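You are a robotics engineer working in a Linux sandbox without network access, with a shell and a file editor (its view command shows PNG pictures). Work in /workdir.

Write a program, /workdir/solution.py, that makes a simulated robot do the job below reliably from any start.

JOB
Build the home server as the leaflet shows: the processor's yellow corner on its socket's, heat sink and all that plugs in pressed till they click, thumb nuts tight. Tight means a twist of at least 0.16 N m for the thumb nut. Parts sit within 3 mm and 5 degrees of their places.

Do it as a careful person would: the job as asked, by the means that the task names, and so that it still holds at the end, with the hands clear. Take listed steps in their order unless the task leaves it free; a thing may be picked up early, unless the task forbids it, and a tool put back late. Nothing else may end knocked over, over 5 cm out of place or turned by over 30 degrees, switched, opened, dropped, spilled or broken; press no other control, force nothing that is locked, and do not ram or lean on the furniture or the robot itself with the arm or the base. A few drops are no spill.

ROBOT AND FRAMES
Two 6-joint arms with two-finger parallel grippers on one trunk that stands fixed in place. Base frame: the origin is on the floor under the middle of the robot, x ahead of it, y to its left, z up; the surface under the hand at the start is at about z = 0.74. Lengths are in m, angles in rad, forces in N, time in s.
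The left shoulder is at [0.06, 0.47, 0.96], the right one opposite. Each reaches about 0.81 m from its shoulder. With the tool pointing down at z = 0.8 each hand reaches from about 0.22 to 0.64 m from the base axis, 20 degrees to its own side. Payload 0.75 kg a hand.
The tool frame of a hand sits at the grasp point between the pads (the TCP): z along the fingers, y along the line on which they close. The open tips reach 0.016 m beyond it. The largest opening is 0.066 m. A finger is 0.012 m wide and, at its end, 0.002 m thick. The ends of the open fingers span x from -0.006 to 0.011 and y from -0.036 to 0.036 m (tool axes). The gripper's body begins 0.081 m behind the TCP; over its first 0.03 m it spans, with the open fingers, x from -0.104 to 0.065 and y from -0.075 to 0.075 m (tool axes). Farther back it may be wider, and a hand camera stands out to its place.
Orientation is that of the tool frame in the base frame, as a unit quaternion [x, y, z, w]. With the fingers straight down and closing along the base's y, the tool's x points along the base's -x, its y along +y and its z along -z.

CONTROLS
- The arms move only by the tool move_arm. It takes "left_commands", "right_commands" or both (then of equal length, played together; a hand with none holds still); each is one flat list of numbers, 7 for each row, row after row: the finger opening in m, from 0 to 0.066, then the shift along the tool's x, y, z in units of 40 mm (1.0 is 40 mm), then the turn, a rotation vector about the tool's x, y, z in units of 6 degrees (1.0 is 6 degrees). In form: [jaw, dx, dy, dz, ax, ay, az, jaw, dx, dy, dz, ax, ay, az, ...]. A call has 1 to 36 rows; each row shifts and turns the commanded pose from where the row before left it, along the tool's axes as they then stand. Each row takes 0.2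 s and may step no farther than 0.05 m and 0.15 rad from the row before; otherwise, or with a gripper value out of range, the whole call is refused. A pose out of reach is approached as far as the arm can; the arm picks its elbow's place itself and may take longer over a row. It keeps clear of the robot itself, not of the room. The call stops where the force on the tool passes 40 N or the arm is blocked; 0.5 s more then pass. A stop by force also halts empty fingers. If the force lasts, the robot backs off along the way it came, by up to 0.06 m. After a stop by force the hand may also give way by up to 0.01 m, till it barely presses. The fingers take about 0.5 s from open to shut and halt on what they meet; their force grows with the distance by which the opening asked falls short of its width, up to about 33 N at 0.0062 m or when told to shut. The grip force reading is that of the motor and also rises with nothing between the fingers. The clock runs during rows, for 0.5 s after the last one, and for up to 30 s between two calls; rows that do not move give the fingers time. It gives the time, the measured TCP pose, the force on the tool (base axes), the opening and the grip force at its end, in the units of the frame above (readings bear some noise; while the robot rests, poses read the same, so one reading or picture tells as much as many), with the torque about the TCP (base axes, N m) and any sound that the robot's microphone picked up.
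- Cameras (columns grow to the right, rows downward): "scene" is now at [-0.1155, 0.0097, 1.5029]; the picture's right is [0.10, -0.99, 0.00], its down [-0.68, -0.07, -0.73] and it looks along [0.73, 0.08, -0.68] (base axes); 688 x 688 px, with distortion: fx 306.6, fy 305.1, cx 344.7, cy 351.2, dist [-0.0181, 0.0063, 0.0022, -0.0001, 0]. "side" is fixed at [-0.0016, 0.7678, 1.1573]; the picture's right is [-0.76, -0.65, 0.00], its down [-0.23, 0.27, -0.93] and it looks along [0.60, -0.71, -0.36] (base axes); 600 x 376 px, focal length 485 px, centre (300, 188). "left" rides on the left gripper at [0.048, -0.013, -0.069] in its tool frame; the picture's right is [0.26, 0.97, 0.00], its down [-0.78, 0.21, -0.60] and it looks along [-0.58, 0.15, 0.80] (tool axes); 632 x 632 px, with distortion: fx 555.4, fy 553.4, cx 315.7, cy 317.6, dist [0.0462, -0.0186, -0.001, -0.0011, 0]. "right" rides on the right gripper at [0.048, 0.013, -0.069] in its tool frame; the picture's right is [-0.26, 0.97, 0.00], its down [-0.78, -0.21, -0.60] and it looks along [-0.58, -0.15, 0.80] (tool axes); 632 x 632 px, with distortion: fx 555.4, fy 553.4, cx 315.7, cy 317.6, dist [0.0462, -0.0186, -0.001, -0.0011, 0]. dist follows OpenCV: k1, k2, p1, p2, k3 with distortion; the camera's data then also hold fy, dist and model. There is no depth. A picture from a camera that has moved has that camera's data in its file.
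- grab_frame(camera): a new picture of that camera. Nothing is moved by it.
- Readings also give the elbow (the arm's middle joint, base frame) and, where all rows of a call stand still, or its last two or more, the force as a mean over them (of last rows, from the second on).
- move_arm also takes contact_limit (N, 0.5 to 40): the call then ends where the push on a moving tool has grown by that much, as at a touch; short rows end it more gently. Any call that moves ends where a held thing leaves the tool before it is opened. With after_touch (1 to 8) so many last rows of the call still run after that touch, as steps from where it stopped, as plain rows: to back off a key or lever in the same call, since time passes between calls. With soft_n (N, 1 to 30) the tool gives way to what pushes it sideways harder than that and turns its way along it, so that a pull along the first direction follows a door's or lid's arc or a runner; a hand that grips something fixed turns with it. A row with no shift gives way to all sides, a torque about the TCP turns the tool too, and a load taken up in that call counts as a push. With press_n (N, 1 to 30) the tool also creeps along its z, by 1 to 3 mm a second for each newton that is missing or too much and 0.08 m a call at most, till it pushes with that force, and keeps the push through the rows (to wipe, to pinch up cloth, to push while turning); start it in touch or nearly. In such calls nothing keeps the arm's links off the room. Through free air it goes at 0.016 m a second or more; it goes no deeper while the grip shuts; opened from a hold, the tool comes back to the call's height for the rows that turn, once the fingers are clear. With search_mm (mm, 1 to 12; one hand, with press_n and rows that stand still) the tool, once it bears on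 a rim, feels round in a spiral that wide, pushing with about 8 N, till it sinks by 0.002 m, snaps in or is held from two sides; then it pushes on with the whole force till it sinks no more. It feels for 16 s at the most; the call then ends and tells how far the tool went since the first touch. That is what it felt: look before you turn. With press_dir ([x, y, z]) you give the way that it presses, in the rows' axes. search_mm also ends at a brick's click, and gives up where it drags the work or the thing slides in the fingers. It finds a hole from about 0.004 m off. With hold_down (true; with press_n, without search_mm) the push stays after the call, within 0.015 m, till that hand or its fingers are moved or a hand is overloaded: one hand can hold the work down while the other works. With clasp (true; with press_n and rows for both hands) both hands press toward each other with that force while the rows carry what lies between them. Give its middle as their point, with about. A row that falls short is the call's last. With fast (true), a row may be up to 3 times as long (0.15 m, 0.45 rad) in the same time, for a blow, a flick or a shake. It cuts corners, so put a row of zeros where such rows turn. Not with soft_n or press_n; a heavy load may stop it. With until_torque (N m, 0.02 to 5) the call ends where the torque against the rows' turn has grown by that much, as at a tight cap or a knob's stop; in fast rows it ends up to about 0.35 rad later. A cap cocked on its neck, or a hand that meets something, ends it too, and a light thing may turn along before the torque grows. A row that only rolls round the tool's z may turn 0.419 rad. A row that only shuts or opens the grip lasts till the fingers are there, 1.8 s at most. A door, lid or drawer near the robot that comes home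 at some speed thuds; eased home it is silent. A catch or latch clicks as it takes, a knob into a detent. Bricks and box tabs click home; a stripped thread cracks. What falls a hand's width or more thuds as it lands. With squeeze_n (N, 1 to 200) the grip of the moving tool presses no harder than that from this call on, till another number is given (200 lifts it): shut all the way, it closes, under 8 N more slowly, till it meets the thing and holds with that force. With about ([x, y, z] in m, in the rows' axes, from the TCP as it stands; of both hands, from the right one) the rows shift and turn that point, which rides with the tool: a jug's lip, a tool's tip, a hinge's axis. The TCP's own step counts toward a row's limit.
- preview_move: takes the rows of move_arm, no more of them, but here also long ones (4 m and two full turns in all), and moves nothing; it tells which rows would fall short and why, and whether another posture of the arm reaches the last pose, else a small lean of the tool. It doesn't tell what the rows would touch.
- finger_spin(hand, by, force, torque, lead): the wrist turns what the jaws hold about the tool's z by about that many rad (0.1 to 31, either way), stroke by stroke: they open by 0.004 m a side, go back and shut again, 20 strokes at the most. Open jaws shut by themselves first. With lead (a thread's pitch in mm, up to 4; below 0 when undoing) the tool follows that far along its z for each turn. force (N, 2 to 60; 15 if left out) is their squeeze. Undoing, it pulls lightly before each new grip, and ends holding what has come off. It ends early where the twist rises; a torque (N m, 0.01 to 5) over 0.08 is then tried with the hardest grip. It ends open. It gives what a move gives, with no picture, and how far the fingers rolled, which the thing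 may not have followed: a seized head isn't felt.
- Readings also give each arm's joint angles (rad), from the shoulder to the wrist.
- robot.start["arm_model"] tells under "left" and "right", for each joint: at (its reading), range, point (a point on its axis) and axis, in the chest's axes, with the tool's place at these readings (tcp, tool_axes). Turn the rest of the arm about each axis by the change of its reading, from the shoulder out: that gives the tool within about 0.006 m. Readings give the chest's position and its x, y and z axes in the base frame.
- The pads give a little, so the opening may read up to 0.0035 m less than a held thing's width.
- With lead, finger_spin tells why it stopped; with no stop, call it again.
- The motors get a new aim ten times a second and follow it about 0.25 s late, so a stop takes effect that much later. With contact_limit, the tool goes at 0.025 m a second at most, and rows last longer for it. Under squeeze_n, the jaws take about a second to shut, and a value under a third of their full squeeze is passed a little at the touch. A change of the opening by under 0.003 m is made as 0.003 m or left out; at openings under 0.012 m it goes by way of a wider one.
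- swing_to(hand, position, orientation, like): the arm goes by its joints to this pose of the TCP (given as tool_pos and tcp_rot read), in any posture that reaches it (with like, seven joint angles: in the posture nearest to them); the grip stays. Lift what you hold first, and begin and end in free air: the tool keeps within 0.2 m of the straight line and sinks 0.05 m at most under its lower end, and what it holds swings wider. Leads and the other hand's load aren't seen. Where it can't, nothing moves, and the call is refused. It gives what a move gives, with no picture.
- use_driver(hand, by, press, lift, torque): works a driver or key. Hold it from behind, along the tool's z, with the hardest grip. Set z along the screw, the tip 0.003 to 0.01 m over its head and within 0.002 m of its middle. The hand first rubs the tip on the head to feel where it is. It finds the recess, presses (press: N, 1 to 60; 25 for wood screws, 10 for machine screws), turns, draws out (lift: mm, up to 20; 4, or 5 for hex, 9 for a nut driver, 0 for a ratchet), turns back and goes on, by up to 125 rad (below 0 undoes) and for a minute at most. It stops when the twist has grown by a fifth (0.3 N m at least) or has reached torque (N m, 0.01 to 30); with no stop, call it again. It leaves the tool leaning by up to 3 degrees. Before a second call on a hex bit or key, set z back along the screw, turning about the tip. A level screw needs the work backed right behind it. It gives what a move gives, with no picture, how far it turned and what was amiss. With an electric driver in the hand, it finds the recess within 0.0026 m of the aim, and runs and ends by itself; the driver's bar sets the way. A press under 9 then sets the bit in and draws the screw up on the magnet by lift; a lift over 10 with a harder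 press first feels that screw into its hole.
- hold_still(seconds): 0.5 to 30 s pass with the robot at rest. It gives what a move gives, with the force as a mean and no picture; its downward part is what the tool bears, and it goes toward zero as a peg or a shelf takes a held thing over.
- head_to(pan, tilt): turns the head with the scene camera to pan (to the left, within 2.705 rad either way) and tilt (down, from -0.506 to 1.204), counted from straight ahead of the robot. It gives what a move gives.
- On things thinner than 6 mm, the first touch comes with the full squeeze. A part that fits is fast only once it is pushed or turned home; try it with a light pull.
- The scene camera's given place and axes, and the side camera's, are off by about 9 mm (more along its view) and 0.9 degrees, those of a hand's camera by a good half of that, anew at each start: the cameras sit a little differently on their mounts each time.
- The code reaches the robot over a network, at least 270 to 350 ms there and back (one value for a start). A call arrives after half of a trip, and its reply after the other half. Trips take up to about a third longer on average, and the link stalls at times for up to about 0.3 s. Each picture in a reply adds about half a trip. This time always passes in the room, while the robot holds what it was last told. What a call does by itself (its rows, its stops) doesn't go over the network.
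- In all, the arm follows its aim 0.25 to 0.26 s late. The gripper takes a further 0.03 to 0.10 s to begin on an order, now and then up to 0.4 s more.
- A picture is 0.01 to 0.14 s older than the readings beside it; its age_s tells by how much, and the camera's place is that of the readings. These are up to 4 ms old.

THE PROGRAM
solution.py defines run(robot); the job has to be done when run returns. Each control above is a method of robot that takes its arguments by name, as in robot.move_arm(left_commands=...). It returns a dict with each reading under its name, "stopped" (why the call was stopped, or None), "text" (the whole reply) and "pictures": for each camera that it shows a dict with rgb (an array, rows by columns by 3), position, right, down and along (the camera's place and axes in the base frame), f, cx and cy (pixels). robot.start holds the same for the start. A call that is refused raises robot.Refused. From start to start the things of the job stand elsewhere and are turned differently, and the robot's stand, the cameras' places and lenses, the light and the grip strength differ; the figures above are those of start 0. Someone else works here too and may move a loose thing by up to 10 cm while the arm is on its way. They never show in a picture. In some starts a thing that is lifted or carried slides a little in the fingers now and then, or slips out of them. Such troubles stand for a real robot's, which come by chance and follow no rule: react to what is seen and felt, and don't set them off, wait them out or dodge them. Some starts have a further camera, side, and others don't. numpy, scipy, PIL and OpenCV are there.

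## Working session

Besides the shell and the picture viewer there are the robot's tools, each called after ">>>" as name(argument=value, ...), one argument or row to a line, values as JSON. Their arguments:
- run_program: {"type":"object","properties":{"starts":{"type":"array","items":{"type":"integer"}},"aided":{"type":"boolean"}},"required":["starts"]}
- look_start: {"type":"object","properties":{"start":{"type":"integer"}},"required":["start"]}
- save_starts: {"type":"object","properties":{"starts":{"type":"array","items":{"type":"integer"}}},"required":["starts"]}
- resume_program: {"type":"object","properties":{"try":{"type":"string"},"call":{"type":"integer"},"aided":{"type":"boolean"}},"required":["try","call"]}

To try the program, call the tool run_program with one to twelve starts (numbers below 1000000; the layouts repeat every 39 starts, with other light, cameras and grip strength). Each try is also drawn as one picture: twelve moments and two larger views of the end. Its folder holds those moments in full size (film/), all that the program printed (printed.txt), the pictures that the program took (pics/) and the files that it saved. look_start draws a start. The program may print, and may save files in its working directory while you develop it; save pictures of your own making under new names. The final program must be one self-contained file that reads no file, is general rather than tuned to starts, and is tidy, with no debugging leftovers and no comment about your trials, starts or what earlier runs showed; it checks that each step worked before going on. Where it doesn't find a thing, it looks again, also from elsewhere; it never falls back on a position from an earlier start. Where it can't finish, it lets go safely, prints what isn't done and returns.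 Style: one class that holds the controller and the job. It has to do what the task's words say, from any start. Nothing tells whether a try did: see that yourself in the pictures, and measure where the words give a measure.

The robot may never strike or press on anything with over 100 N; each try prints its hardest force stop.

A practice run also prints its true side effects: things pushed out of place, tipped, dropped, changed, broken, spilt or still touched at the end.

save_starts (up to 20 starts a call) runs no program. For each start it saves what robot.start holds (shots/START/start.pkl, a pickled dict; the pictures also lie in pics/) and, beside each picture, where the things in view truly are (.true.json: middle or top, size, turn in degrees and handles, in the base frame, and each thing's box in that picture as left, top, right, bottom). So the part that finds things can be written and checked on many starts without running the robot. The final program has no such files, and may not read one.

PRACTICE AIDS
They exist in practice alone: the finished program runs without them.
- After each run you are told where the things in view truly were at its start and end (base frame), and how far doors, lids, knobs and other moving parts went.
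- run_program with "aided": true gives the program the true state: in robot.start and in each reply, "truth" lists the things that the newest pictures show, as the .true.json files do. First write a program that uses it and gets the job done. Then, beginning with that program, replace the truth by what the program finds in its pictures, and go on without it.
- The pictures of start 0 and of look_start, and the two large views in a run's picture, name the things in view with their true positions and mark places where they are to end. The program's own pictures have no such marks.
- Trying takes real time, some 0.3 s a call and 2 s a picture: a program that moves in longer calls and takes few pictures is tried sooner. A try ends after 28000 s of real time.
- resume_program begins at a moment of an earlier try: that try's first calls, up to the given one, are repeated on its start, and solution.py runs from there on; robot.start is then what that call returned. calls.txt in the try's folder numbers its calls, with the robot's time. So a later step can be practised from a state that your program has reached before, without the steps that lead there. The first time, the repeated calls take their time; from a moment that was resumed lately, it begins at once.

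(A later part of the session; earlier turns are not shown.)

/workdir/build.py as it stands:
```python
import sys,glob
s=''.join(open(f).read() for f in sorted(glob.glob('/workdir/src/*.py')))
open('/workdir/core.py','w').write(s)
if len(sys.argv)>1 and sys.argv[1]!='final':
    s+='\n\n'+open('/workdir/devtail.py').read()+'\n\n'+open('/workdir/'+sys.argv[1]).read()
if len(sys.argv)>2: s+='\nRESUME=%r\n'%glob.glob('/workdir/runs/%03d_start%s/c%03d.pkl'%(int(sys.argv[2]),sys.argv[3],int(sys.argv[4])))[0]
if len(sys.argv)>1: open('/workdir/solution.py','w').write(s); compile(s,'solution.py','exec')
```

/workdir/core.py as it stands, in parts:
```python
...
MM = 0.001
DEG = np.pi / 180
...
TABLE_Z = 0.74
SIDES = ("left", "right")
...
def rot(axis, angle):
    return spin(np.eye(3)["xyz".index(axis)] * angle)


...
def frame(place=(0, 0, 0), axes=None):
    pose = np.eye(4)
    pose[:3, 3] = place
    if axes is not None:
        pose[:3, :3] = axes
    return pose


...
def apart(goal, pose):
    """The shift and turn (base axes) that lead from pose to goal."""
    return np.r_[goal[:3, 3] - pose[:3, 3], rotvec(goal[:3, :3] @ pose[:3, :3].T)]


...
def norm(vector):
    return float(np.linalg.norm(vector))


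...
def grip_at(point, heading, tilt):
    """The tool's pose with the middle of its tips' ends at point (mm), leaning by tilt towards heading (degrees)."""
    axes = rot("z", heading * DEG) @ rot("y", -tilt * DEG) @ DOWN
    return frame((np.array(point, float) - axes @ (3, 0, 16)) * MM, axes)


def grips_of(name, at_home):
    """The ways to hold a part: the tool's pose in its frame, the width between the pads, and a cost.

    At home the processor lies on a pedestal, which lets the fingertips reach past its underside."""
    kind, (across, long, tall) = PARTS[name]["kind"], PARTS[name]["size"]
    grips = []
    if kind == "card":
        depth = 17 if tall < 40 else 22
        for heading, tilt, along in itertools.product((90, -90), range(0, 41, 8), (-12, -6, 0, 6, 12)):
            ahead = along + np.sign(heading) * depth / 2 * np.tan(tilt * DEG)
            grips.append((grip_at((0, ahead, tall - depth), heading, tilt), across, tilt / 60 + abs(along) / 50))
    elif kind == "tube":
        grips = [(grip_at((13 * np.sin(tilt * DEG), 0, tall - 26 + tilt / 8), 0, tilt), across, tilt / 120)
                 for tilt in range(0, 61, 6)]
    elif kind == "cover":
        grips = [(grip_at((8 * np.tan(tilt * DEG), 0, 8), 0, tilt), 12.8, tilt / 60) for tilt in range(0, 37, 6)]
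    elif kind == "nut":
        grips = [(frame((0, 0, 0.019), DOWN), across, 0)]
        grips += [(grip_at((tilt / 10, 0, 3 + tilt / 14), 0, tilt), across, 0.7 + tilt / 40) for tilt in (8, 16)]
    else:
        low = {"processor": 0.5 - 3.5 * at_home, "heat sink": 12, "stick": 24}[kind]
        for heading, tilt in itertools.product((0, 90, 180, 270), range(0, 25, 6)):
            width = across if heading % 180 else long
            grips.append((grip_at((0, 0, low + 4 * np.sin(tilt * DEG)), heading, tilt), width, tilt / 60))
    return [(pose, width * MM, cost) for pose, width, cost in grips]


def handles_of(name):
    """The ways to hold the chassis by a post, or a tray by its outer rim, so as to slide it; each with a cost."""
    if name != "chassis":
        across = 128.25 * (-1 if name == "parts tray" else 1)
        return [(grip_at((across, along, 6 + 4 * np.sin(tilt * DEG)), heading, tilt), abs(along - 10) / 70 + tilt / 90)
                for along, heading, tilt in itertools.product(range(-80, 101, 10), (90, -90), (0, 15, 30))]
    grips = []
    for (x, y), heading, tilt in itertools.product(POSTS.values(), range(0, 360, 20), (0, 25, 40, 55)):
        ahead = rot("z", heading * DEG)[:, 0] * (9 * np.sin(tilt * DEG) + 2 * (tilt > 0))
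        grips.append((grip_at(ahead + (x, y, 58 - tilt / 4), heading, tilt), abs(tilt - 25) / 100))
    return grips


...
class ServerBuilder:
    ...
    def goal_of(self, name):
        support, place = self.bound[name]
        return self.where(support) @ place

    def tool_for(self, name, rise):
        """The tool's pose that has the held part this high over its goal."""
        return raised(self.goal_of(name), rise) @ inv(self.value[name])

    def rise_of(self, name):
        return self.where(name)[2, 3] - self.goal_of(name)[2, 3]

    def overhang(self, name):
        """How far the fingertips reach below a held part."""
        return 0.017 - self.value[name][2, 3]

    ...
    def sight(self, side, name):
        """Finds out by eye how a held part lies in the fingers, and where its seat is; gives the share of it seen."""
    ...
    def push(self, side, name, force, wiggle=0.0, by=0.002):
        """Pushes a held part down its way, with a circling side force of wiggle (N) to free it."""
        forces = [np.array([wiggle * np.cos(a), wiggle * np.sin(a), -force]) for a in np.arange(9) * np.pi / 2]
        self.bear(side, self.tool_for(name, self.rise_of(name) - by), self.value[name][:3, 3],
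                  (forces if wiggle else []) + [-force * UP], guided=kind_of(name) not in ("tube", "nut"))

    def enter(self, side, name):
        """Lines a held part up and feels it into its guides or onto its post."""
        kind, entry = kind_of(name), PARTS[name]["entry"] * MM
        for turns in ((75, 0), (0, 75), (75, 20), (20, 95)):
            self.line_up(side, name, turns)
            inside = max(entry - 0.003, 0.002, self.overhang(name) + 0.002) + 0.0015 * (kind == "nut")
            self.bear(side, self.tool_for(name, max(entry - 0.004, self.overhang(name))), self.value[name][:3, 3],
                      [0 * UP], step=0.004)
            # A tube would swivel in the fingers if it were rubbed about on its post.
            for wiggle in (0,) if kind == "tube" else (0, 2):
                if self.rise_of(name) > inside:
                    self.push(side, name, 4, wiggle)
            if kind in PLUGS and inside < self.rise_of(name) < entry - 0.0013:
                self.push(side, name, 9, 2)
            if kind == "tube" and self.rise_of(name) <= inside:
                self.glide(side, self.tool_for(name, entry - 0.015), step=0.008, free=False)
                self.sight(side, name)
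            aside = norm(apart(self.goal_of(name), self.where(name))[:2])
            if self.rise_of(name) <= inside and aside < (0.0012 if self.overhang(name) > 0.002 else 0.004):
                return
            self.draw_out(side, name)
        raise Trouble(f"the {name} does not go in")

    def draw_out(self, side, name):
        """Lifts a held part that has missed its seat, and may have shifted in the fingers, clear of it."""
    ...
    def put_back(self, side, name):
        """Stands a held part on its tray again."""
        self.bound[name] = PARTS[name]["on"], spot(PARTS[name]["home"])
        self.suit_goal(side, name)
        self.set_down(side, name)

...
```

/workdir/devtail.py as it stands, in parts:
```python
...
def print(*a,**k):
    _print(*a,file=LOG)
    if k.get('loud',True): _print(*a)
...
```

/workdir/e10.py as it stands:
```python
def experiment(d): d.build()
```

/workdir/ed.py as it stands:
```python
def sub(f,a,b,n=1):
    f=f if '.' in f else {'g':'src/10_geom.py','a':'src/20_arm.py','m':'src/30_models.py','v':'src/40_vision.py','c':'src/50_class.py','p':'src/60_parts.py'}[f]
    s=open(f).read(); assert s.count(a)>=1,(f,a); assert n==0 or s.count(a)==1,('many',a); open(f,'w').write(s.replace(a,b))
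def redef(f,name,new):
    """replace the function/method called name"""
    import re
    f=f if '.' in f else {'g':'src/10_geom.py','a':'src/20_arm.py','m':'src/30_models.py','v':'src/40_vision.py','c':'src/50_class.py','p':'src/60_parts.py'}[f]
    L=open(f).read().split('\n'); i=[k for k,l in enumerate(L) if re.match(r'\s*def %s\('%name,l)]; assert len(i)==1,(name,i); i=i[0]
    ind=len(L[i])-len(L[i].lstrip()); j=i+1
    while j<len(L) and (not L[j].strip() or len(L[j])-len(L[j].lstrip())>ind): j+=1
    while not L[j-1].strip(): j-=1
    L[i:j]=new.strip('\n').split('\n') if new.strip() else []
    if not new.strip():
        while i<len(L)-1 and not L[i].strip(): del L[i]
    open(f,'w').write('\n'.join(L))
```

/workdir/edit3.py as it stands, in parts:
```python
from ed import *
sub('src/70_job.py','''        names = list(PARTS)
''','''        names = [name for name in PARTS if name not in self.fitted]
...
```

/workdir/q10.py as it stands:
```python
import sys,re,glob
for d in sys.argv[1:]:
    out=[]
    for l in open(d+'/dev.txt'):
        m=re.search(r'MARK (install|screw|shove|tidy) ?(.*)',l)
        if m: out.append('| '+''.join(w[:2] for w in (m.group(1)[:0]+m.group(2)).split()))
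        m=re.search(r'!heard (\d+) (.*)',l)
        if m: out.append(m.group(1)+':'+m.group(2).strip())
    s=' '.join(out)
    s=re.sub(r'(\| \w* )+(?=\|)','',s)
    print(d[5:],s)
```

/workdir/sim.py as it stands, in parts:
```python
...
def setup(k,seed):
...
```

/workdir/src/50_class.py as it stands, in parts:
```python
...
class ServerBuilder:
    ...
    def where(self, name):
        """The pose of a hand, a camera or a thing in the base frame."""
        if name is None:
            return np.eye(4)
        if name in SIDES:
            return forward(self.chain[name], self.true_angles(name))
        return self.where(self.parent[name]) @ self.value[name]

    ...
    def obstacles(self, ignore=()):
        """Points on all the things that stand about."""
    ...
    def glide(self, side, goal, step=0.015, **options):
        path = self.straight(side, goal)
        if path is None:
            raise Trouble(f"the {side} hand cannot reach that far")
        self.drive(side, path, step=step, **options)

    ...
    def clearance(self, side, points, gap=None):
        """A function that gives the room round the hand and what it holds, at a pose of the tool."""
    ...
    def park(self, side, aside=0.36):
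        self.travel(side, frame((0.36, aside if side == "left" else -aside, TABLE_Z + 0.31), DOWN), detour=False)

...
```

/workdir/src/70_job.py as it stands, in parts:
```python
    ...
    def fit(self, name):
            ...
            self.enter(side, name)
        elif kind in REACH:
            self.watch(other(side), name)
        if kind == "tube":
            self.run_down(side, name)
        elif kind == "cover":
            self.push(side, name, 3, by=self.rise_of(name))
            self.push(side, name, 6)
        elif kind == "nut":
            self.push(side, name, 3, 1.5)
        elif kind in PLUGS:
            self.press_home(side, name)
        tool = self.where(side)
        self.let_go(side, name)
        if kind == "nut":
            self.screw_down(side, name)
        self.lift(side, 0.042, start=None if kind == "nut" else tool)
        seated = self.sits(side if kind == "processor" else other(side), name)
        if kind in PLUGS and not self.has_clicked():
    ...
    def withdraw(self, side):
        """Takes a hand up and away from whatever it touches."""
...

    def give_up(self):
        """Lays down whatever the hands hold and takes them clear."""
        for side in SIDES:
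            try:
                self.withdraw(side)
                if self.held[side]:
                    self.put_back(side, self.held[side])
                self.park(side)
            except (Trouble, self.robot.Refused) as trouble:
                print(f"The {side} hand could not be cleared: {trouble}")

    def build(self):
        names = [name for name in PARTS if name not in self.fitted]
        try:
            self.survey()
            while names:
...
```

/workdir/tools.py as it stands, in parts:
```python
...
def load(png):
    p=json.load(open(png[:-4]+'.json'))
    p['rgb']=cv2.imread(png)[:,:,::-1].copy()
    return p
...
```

```bash
cd /workdir && cat > t53.py <<'E'
from sim import *
d=setup(4,0); tray=d.where('cover tray')
pts=d.obstacles(); room=d.clearance('right',pts[pts[:,2]>TABLE_Z+0.015],0.014)
for heading in (90,-90):
  for lean in (0,10,20):
    print('heading',heading,'lean',lean,' along 0..130')
    for tilt in (0,5,10,15,20,30):
        out=[]
        for along in range(0,131,5):
            g=grip_at((0,0,4*np.sin(tilt*DEG)),heading,tilt); g=frame(np.array([128.25,along,6+lean/10])*MM,rot('y',lean*DEG))@g
            out.append('%3.0f'%(1000*min(room(tray@g@frame((0,0,-b))) for b in (0,0.025,0.05))))
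        print('%2d'%tilt,' '.join(out))
print(grip_at((0,0,0),90,15)[:3,:3])
E
python3 t53.py
```

```text
heading 90 lean 0  along 0..130
 0  -3  -3  -3  -3  -3  -3  -3  -3  -3  -3  -3  -3  -3  -1  -2  -6  -8  -8  -8  -8  -8  -8  -8  -8  -8  -8  -5
 5  -4  -4  -4  -4  -4  -4  -4  -4  -4  -4  -4  -4  -3  -0   3  -1  -2  -7 -10  -9 -10  -9  -9  -8  -8  -8  -8
10  -4  -4  -4  -4  -4  -4  -4  -4  -4  -4  -4  -4  -3  -1   2   5   2  -0  -3  -8 -10 -10 -10 -10  -9  -9 -10
15  -4  -4  -4  -4  -3  -3  -4  -4  -4  -4  -3  -3  -4  -2   1   5   5   2  -0  -1  -4  -9 -10 -10 -10 -10 -10
20  -4  -4  -3  -3  -3  -4  -4  -4  -3  -3  -3  -4  -4  -2   0   3   5   4   2  -0  -0  -2  -5 -10 -10 -10 -10
30  -3  -3  -3  -3  -4  -4  -3  -3  -3  -3  -4  -4  -3  -2  -0  -0   4   5   5   2  -0  -0  -0  -0  -0  -4  -7
heading 90 lean 10  along 0..130
 0  -1  -1  -1  -1  -1  -1  -1  -1  -1  -1  -1  -1  -1   1  -1  -6 -10 -10 -10 -10 -10 -10 -10 -10 -10 -10  -5
 5  -1  -1  -1  -1  -1  -1  -1  -1  -1  -1  -1  -1  -1   0   5   2  -2  -7  -9  -9 -10 -10 -10 -10 -10 -10 -10
10  -1  -1  -1  -1  -1  -1  -1  -1  -1  -1  -1  -1  -1  -1   4   5   5   1  -4  -8  -9 -10 -10 -10 -10 -10 -10
15  -1  -1  -1  -1  -1  -1  -1  -1  -1  -1  -1  -1  -1  -1   3   5   5   5   4  -0  -5  -8 -10 -10 -10 -10 -10
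20  -1  -1  -1  -1  -1  -1  -1  -1  -1  -1  -1  -1  -1  -1   2   4   4   4   4   4   3  -2  -6  -9  -9 -10 -10
30  -1  -1  -1  -1  -1  -1  -1  -1  -1  -1  -1  -1  -1  -1  -1   2   4   4   4   4   4   4   4   4   1  -3  -8
heading 90 lean 20  along 0..130
 0   3   3   3   3   3   3   3   3   3   3   3   3   3   3  -1  -4  -5  -5  -5  -5  -5  -5  -5  -5  -5  -5  -3
 5   2   2   2   2   2   3   2   2   2   2   2   3   3   2   4   2  -1  -3  -3  -4  -4  -5  -5  -5  -6  -6  -6
10   2   2   2   2   2   2   2   2   2   2   2   2   2   2   4   4   4   1  -0  -1  -2  -3  -4  -5  -6  -6  -6
15   1   2   2   2   2   1   1   1   2   2   2   1   1   1   4   4   4   4   4   2   0  -1  -2  -4  -5  -6  -6
20   1   1   2   2   1   1   1   1   1   2   1   0   1   1   3   4   4   4   4   4   4   2  -0  -2  -4  -5  -6
30   0   1   1   0   0   0   0   1   1   0   0   0   0   1   1   3   3   3   3   3   3   3   3   3   1  -1  -4
heading -90 lean 0  along 0..130
 0  -3  -3  -3  -3  -3  -3  -3  -3  -3  -3  -3  -3  -3  -3   1  -1  -2  -4  -8  -8  -8  -8  -8  -8  -8  -8  -8
 5  -4  -4  -4  -4  -4  -4  -4  -4  -4  -4  -4  -4  -4  -1  -0  -3  -7  -8  -8  -8  -8  -9  -9  -9  -9  -9  -8
10  -4  -4  -4  -4  -4  -4  -4  -4  -4  -4  -4  -4  -3  -4  -6 -10 -10 -10 -10  -9 -10 -10 -10 -10  -9  -4  -0
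15  -4  -4  -4  -4  -3  -3  -3  -4  -4  -4  -4  -5  -7  -9 -10 -10 -10 -10  -9 -10 -10 -10 -10  -5  -2  -0   1
20  -3  -3  -4  -4  -4  -3  -3  -3  -4  -6  -9  -9  -9  -9 -10 -10 -10 -10 -10 -10 -10  -6  -2  -0  -0   1   3
30  -3  -3  -3  -3  -4  -5  -8 -10 -10 -10 -10 -10 -10 -10 -10 -10 -10  -7  -5  -1  -0  -0  -0  -0   2   5   5
heading -90 lean 10  along 0..130
 0  -1  -1  -1  -1  -1  -1  -1  -1  -1  -1  -1  -1  -1  -1   2   4   1  -4  -9 -10 -10 -10 -10 -10 -10 -10 -10
 5  -1  -1  -1  -1  -1  -1  -1  -1  -1  -1  -1  -1  -0   0   2  -3  -8 -10 -10 -10 -10 -10 -10 -10  -9  -9  -8
10  -1  -1  -1  -1  -1  -1  -1  -1  -1  -1  -1  -1  -1  -2  -7  -9 -10 -10 -10 -10 -10 -10 -10  -9  -8  -5   0
15  -1  -1  -1  -1  -1  -1  -1  -1  -1  -1  -2  -2  -5  -9 -10 -10 -10 -10 -10 -10 -10 -10  -9  -6  -1   3   5
20  -1  -1  -1  -1  -1  -1  -1  -1  -2  -3  -4  -8 -10 -10 -10 -10 -10 -10 -10 -10  -9  -6  -3   2   4   4   4
30  -1  -1  -1  -1  -2  -6 -10 -10 -10 -10 -10 -10 -10 -10 -10 -10 -10  -9  -4   0   3   4   4   4   4   4   4
heading -90 lean 20  along 0..130
 0   3   3   3   3   3   3   3   3   3   3   3   3   3   3   4   4   1  -2  -5  -5  -5  -5  -5  -5  -5  -5  -5
 5   2   2   2   2   3   3   2   2   2   2   3   3   3   4   3  -2  -5  -6  -6  -6  -6  -5  -5  -4  -4  -3  -3
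10   2   2   2   2   2   2   2   2   2   2   3   3   4  -1  -4  -6  -6  -6  -6  -6  -5  -4  -3  -2  -2  -1   1
15   2   2   2   1   1   1   2   2   2   1   3   0  -3  -5  -6  -6  -6  -6  -6  -5  -4  -3  -1   0   1   4   4
20   2   2   1   1   1   1   1   2   0   0  -2  -5  -8  -8  -7  -6  -6  -6  -5  -4  -2  -0   1   3   4   4   4
30   0   1   1   0  -1  -2  -2  -4  -7  -9 -10  -9  -8  -8  -7  -6  -6  -4  -2   1   3   3   3   3   3   3   3
[[-0.    -1.     0.   ]
 [-0.966  0.     0.259]
 [-0.259  0.    -0.966]]
```

```bash
cd /workdir && python3 - <<'E'
from ed import *
sub('m','''        across = 128.25 * (-1 if name == "parts tray" else 1)
        return [(grip_at((across, along, 6 + 4 * np.sin(tilt * DEG)), heading, tilt), abs(along - 10) / 70 + tilt / 90)
                for along, heading, tilt in itertools.product(range(-80, 101, 10), (90, -90), (0, 15, 30))]
    grips = []
''','''        outward, stances = -1 if name == "parts tray" else 1, ((0, 0), (10, 0), (15, 0), (30, 0), (0, 20))
        for along, heading, (tilt, lean) in itertools.product(range(-80, 101, 5), (90, -90), stances):
            rim = frame(np.array([outward * 128.25, along, 6 + lean / 40]) * MM, rot("y", outward * lean * DEG))
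            grips.append((rim @ grip_at((0, 0, 4 * np.sin(tilt * DEG)), heading, tilt),
                          abs(along - 10) / 70 + tilt / 90 + lean / 10))
        return grips
''')
sub('m','''    if name != "chassis":
        outward''','''    grips = []
    if name != "chassis":
        outward''')
sub('p','''            if kind == "tube" and self.rise_of(name) <= inside:
                self.glide(side, self.tool_for(name, entry - 0.015), step=0.008, free=False)
                self.sight(side, name)
            aside = norm(apart(self.goal_of(name), self.where(name))[:2])
            if self.rise_of(name) <= inside and aside < (0.0012 if self.overhang(name) > 0.002 else 0.004):
                return
''','''            if kind == "tube" and self.rise_of(name) <= inside:
                self.glide(side, self.tool_for(name, entry - 0.015), step=0.008, free=False)
                self.sight(side, name)
            if kind == "nut" and self.rise_of(name) <= inside + 0.0005:
                self.push(side, name, 3, 1.5)
                inside -= 0.001
            within = 0.0012 if self.overhang(name) > 0.002 else 0.0025 if kind == "nut" else 0.004
            if self.rise_of(name) <= inside and norm(apart(self.goal_of(name), self.where(name))[:2]) < within:
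                return
''')
sub('src/70_job.py','''        elif kind == "nut":
            self.push(side, name, 3, 1.5)
''','')
E
python3 build.py e10.py; sed -i 's/s.out.append(.%s %d\/%d.%(name\[:3\],c,len(path)))/s.out.append("%s %d\/%d"%(name[:3],c,len(path))+("" if name=="chassis" else "(%.0f t%.0f)"%(list(g.values())[0][1,3]*1e3,np.arccos(-list(g.values())[0][2,2])\/DEG)))/' sim.py; (python3 sim.py "[4,9,7,0,36,18]" "[0,1,2]" > s1.txt & python3 sim.py "[4,9,3,23,24,28]" "[3,4,5]" > s2.txt; wait; cat s1.txt s2.txt)
```

```text
4 0 edge 0.245 cov 10/10(75 t10), cha 8/8, cha 4/4, cov 11/11(13 t0) 20s
9 0 edge 0.295 cha 8/8, cov 10/10(75 t10), cha 5/5, cha 6/6, cov 10/10(13 t0) 19s
7 0 edge 0.250 cov 2/2(75 t10), cha 8/8 7s
0 0 edge 0.305 cha 7/7, cov 11/11(75 t10), cha 7/7, cha 6/6, cov 11/11(13 t0) 21s
36 0 edge 0.294 par 4/4(13 t0), cha 4/4, cha 13/13, cha 5/5, cov 11/11(75 t10), cha 4/4, cha 5/5, par 5/5(13 t0), cov 11/11(13 t0) 28s
18 0 edge 0.346 cha 6/6, cov 12/12(75 t10), cha 9/9, cha 9/9, cov 13/13(13 t0) 18s
4 1 edge 0.250 cov 10/10(75 t10), cha 8/8, cha 4/4, cov 10/10(13 t0) 20s
9 1 edge 0.301 cha 8/8, cov 10/10(75 t10), cha 6/6, cha 6/6, cov 10/10(13 t0) 20s
7 1 edge 0.252 cov 2/2(75 t10), cha 8/8 7s
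0 1 edge 0.299 cha 8/8, cov 10/10(75 t10), cha 6/6, cha 6/6, cov 10/10(13 t0) 25s
36 1 edge 0.298 par 4/4(13 t0), cha 4/4, cha 11/13, cha 6/6, cov 11/11(75 t10), cha 5/5, cha 6/6, par 4/4(13 t0), cov 11/11(13 t0) 34s
18 1 edge 0.346 cha 6/6, cov 12/12(75 t10), cha 9/9, cha 9/9, cov 12/12(13 t0) 19s
4 2 edge 0.252 cov 10/10(75 t10), cha 8/8, cha 4/4, cov 10/10(13 t0) 20s
9 2 edge 0.297 cha 8/8, cov 10/10(75 t10), cha 5/5, cha 6/6, cov 10/10(13 t0) 19s
7 2 edge 0.252 cov 2/2(75 t10), cha 8/8 5s
0 2 edge 0.305 cha 7/7, cov 11/11(75 t10), cha 7/7, cha 6/6, cov 11/11(13 t0) 16s
36 2 edge 0.301 par 4/4(13 t0), cha 4/4, cha 10/12, cha 7/7, cov 11/11(75 t10), cha 5/5, cha 6/6, par 4/4(13 t0), cov 11/11(13 t0) 22s
18 2 edge 0.353 cha 6/6, cov 13/13(75 t10), cha 10/10, cha 10/10, cov 13/13(13 t0) 16s
4 3 edge 0.244 cov 10/10(75 t10), cha 8/8, cha 4/4, cov 11/11(13 t0) 20s
9 3 edge 0.292 cha 8/8, cov 9/9(75 t10), cha 5/5, cha 6/6, cov 10/10(13 t0) 19s
3 3 edge 0.311 cha 7/7, cov 2/2(75 t10), cha 5/5 8s
23 3 edge 0.323 cha 7/7, cov 11/11(75 t10), cha 7/7, cha 7/7, cov 10/10(13 t0) 18s
24 3 edge 0.296 cha 6/6, cov 11/11(75 t10), cha 5/5, cha 6/6, cov 10/10(13 t0) 18s
28 3 edge 0.358 cha 7/7, cov 14/14(75 t10), cha 11/11, cha 10/10, cov 14/14(13 t0) 16s
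4 4 edge 0.250 cov 10/10(75 t10), cha 8/8, cha 4/4, cov 10/10(13 t0) 20s
9 4 edge 0.296 cha 8/8, cov 10/10(75 t10), cha 5/5, cha 5/5, cov 10/10(13 t0) 18s
3 4 edge 0.317 cha 7/7, cov 7/7(75 t10), cha 5/5, cha 4/4, cov 8/8(13 t0) 17s
23 4 edge 0.324 cha 7/7, cov 10/10(75 t10), cha 7/7, cha 7/7, cov 11/11(13 t0) 19s
24 4 edge 0.294 cha 6/6, cov 11/11(75 t10), cha 5/5, cha 2/2, cha 5/5, cov 11/11(13 t0) 28s
28 4 edge 0.357 cha 7/7, cov 14/14(75 t10), cha 11/11, cha 10/10, cov 14/14(13 t0) 17s
4 5 edge 0.248 cov 10/10(75 t10), cha 8/8, cha 4/4, cov 10/10(13 t0) 20s
9 5 edge 0.298 cha 8/8, cov 10/10(75 t10), cha 5/5, cha 6/6, cov 10/10(13 t0) 16s
3 5 edge 0.315 cha 7/7, cov 8/8(75 t10), cha 5/5, cha 4/4, cov 8/8(13 t0) 19s
23 5 edge 0.321 cha 7/7, cov 11/11(75 t10), cha 6/6, cha 7/7, cov 11/11(13 t0) 16s
24 5 edge 0.302 cha 6/6, cov 10/10(75 t10), cha 6/6, cha 6/6, cov 10/10(13 t0) 15s
28 5 edge 0.356 cha 7/7, cov 14/14(75 t10), cha 11/11, cha 10/10, cov 14/14(13 t0) 13s
```

```bash
cd /workdir && ls runs/040_start161 | grep -v '^[opc][0-9]' ; for d in runs/040_*; do echo -n "$d: "; grep -h "TWIST\|MARK screw" $d/dev.txt | awk '{if($4=="MARK") printf " |"; else printf " %s",$5}'; echo; done; grep -l "not where it was" runs/0[34]*/dev.txt; python3 q10.py runs/040_* | cut -c1-200
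```

```text
calls.txt
dev.txt
film
film.png
log.pkl
pics
printed.txt
solution.py
runs/040_start156:  |
runs/040_start157:  | 0.42 | 0.49 | 0.32 | 0.14 0.39
runs/040_start158:  | 0.42 | 0.42 | 0.41 | 0.16 0.13 0.18 0.36
runs/040_start159:  | 0.18 0.41 | 0.11 0.44 | 0.32 | 0.01 0.10 0.08 0.18 0.01 0.41
runs/040_start160: 
runs/040_start161:  | 0.11 0.44 | -0.08 0.14 0.26 0.35 | 0.36 | 0.20 0.09 0.46
runs/040_start163:  | 0.04 0.11 0.20 0.48 | 0.18 0.11 0.46 | 0.39 | 0.50
runs/040_start164:  | 0.41 | 0.37 | 0.13 0.36 | 0.18 0.12 0.50
runs/040_start165:  | 0.09 0.17 0.22 0.41 | 0.43 | 0.49 | 0.27 0.13 0.14 0.37
runs/040_start171:  | 0.41 | 0.32 | 0.47 | 0.33
runs/040_start174:  | 0.38 | 0.20 0.20 0.39 | 0.33 | 0.27 0.17 0.12 0.53
runs/040_start183:  | 0.18 0.40 | 0.39 | 0.32 | 0.38
runs/030_start21/dev.txt
040_start156 | hesi 113:snap | fimemo 143:snap | sememo 173:snap | coca 216:snap | neca 245:snap | bost 274:snap | grdr 302:snap | bldr 328:snap | yedr 359:snap | redr 400:snap | farithnu 678:thud | f
040_start157 | hesi 126:snap | fimemo 155:snap | sememo 198:snap | coca 248:snap | neca 289:snap | bost 319:snap | grdr 365:snap 367:pop 368:snap | bldr 393:snap | yedr 428:snap | redr 458:snap | patr
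040_start158 | hesi 111:snap | fimemo 151:snap | sememo 181:snap | coca 213:snap | neca 244:snap | bost 267:snap | grdr 297:snap | bldr 328:snap | yedr 352:snap | redr 384:snap | 
040_start159 | hesi 107:snap | fimemo 136:snap | sememo 162:snap | coca 196:snap | neca 229:snap | bost 272:snap | grdr 299:snap | bldr 329:snap | yedr 360:snap | redr 392:snap | 
040_start160 | cotr
040_start161 | hesi 128:snap | fimemo 158:snap | sememo 204:snap | coca 229:snap | neca 257:snap | bost 304:snap | grdr 338:snap | bldr 367:snap | yedr 411:snap | redr 440:snap | 
040_start163 | hesi 133:snap | fimemo 162:snap | sememo 193:snap | coca 228:snap | neca 274:snap | bost 305:snap | grdr 336:snap | bldr 378:snap | yedr 409:snap | redr 439:snap | 
040_start164 | hesi 106:snap | fimemo 137:snap | sememo 165:snap | coca 210:snap | neca 246:snap | bost 280:snap | grdr 305:snap | bldr 337:snap | yedr 372:snap | redr 403:snap | 
040_start165 | hesi 139:snap | fimemo 163:snap | sememo 191:snap | coca 219:snap | neca 252:snap | bost 285:snap | grdr 316:snap | bldr 348:snap | yedr 378:snap | redr 411:snap | cotr
040_start171 | hesi 226:snap | fimemo 255:snap | sememo 283:snap | coca 315:snap | neca 344:snap | bost 405:snap | grdr 457:snap | bldr 503:snap | yedr 549:snap | redr 581:snap | patr
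040_start174 | hesi 115:snap | fimemo 139:snap | sememo 167:snap | coca 200:snap | neca 240:snap | bost 285:snap | grdr 328:snap | bldr 366:snap | yedr 397:snap | redr 429:snap | cotr
040_start183 | hesi 252:snap | fimemo 282:snap | sememo 323:snap | coca 367:snap | neca 400:snap | bost 436:snap | grdr 465:snap | bldr 507:snap | yedr 534:snap | redr 561:snap | patr
```

View /workdir/runs/040_start161/film.png

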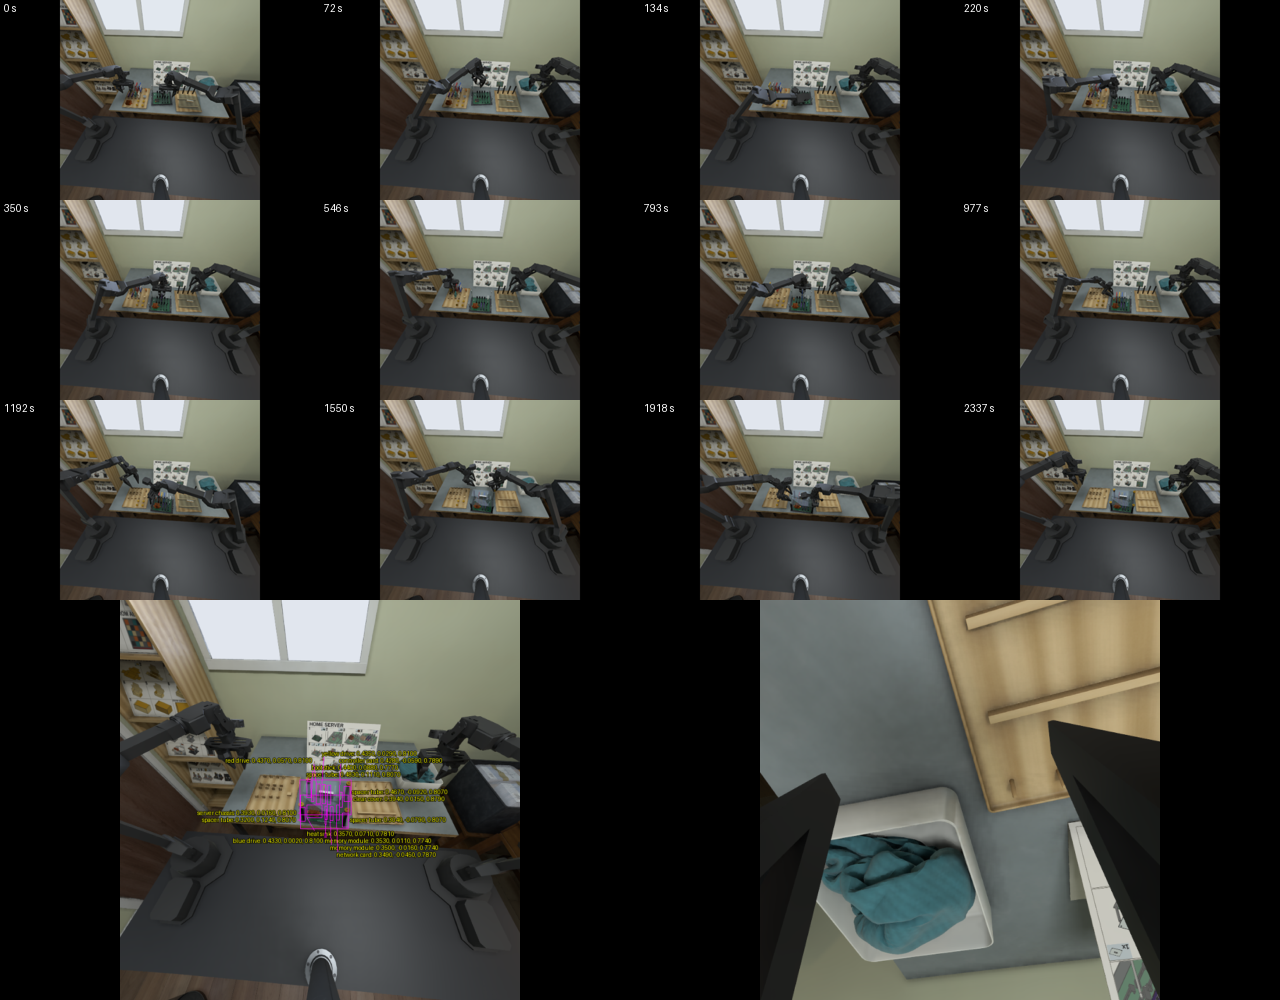

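```bash
cd /workdir && python3 - <<'E'
from ed import *
redef('src/70_job.py','give_up','''
    def give_up(self):
        """Lays down whatever the hands hold and takes them clear."""
        busy = list(SIDES)
        for side in SIDES * 3:
            try:
                if side in busy:
                    self.withdraw(side)
                    if self.held[side]:
                        self.put_back(side, self.held[side])
                    self.park(side)
                    busy.remove(side)
            except (Trouble, self.robot.Refused) as trouble:
                print(f"The {side} hand is not yet clear: {trouble}")
''')
E
python3 build.py e10.py; awk 'length>120' src/*.py; cat > t54.py <<'E'
import glob,json,re,numpy as np
for d in sorted(glob.glob('runs/03[789]_*')+glob.glob('runs/04*')):
    k=int(d.split('start')[1])%39; T={}
    for f in glob.glob(f'shots/{k}/pics/*.true.json'):
        for t in json.load(open(f))['things']: T[t['name']]=t
    s=open(d+'/dev.txt').read(); out=[]
    for n,tn in(('chassis','server chassis'),('clear cover','clear cover')):
        m=re.search(r'POS %s \[([^\]]*)\]'%n,s)
        if m: out.append(np.round(np.array(m.group(1).split(),float)[:2]-np.array(T[tn]['centre'][:2])*1000).astype(int).tolist())
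    print(d[5:],out,end='; ')
E
python3 t54.py
```

```text
037_start102 [[0, 7], [4, 6]]; 037_start106 []; 038_start127 [[-4, 4], [-4, 3]]; 038_start129 [[-1, -3], [-6, -2]]; 038_start145 [[-3, 3], [1, 5]]; 039_start123 [[-3, 6], [-1, 6]]; 039_start130 [[3, -3], [1, -1]]; 039_start132 [[1, -3], [-2, -3]]; 039_start135 [[10, 5], [10, 4]]; 039_start142 [[1, 2], [-1, 1]]; 039_start144 [[4, -8], [-1, -9]]; 039_start150 [[1, 0], [-2, 1]]; 039_start153 [[-2, -4], [-7, -4]]; 040_start156 [[1, 0], [0, -1]]; 040_start157 [[0, -4], [-3, -4]]; 040_start158 [[0, -2], [-2, -1]]; 040_start159 [[3, -3], [3, -2]]; 040_start160 [[-1, 0], [-2, 0]]; 040_start161 [[0, 1], [2, 1]]; 040_start163 [[-3, 2], [-1, 1]]; 040_start164 [[0, -2], [-2, -1]]; 040_start165 [[-2, -1], [-3, -1]]; 040_start171 [[1, -4], [-2, -4]]; 040_start174 [[10, 6], [11, 5]]; 040_start183 [[2, -8], [-2, -8]]; 
```

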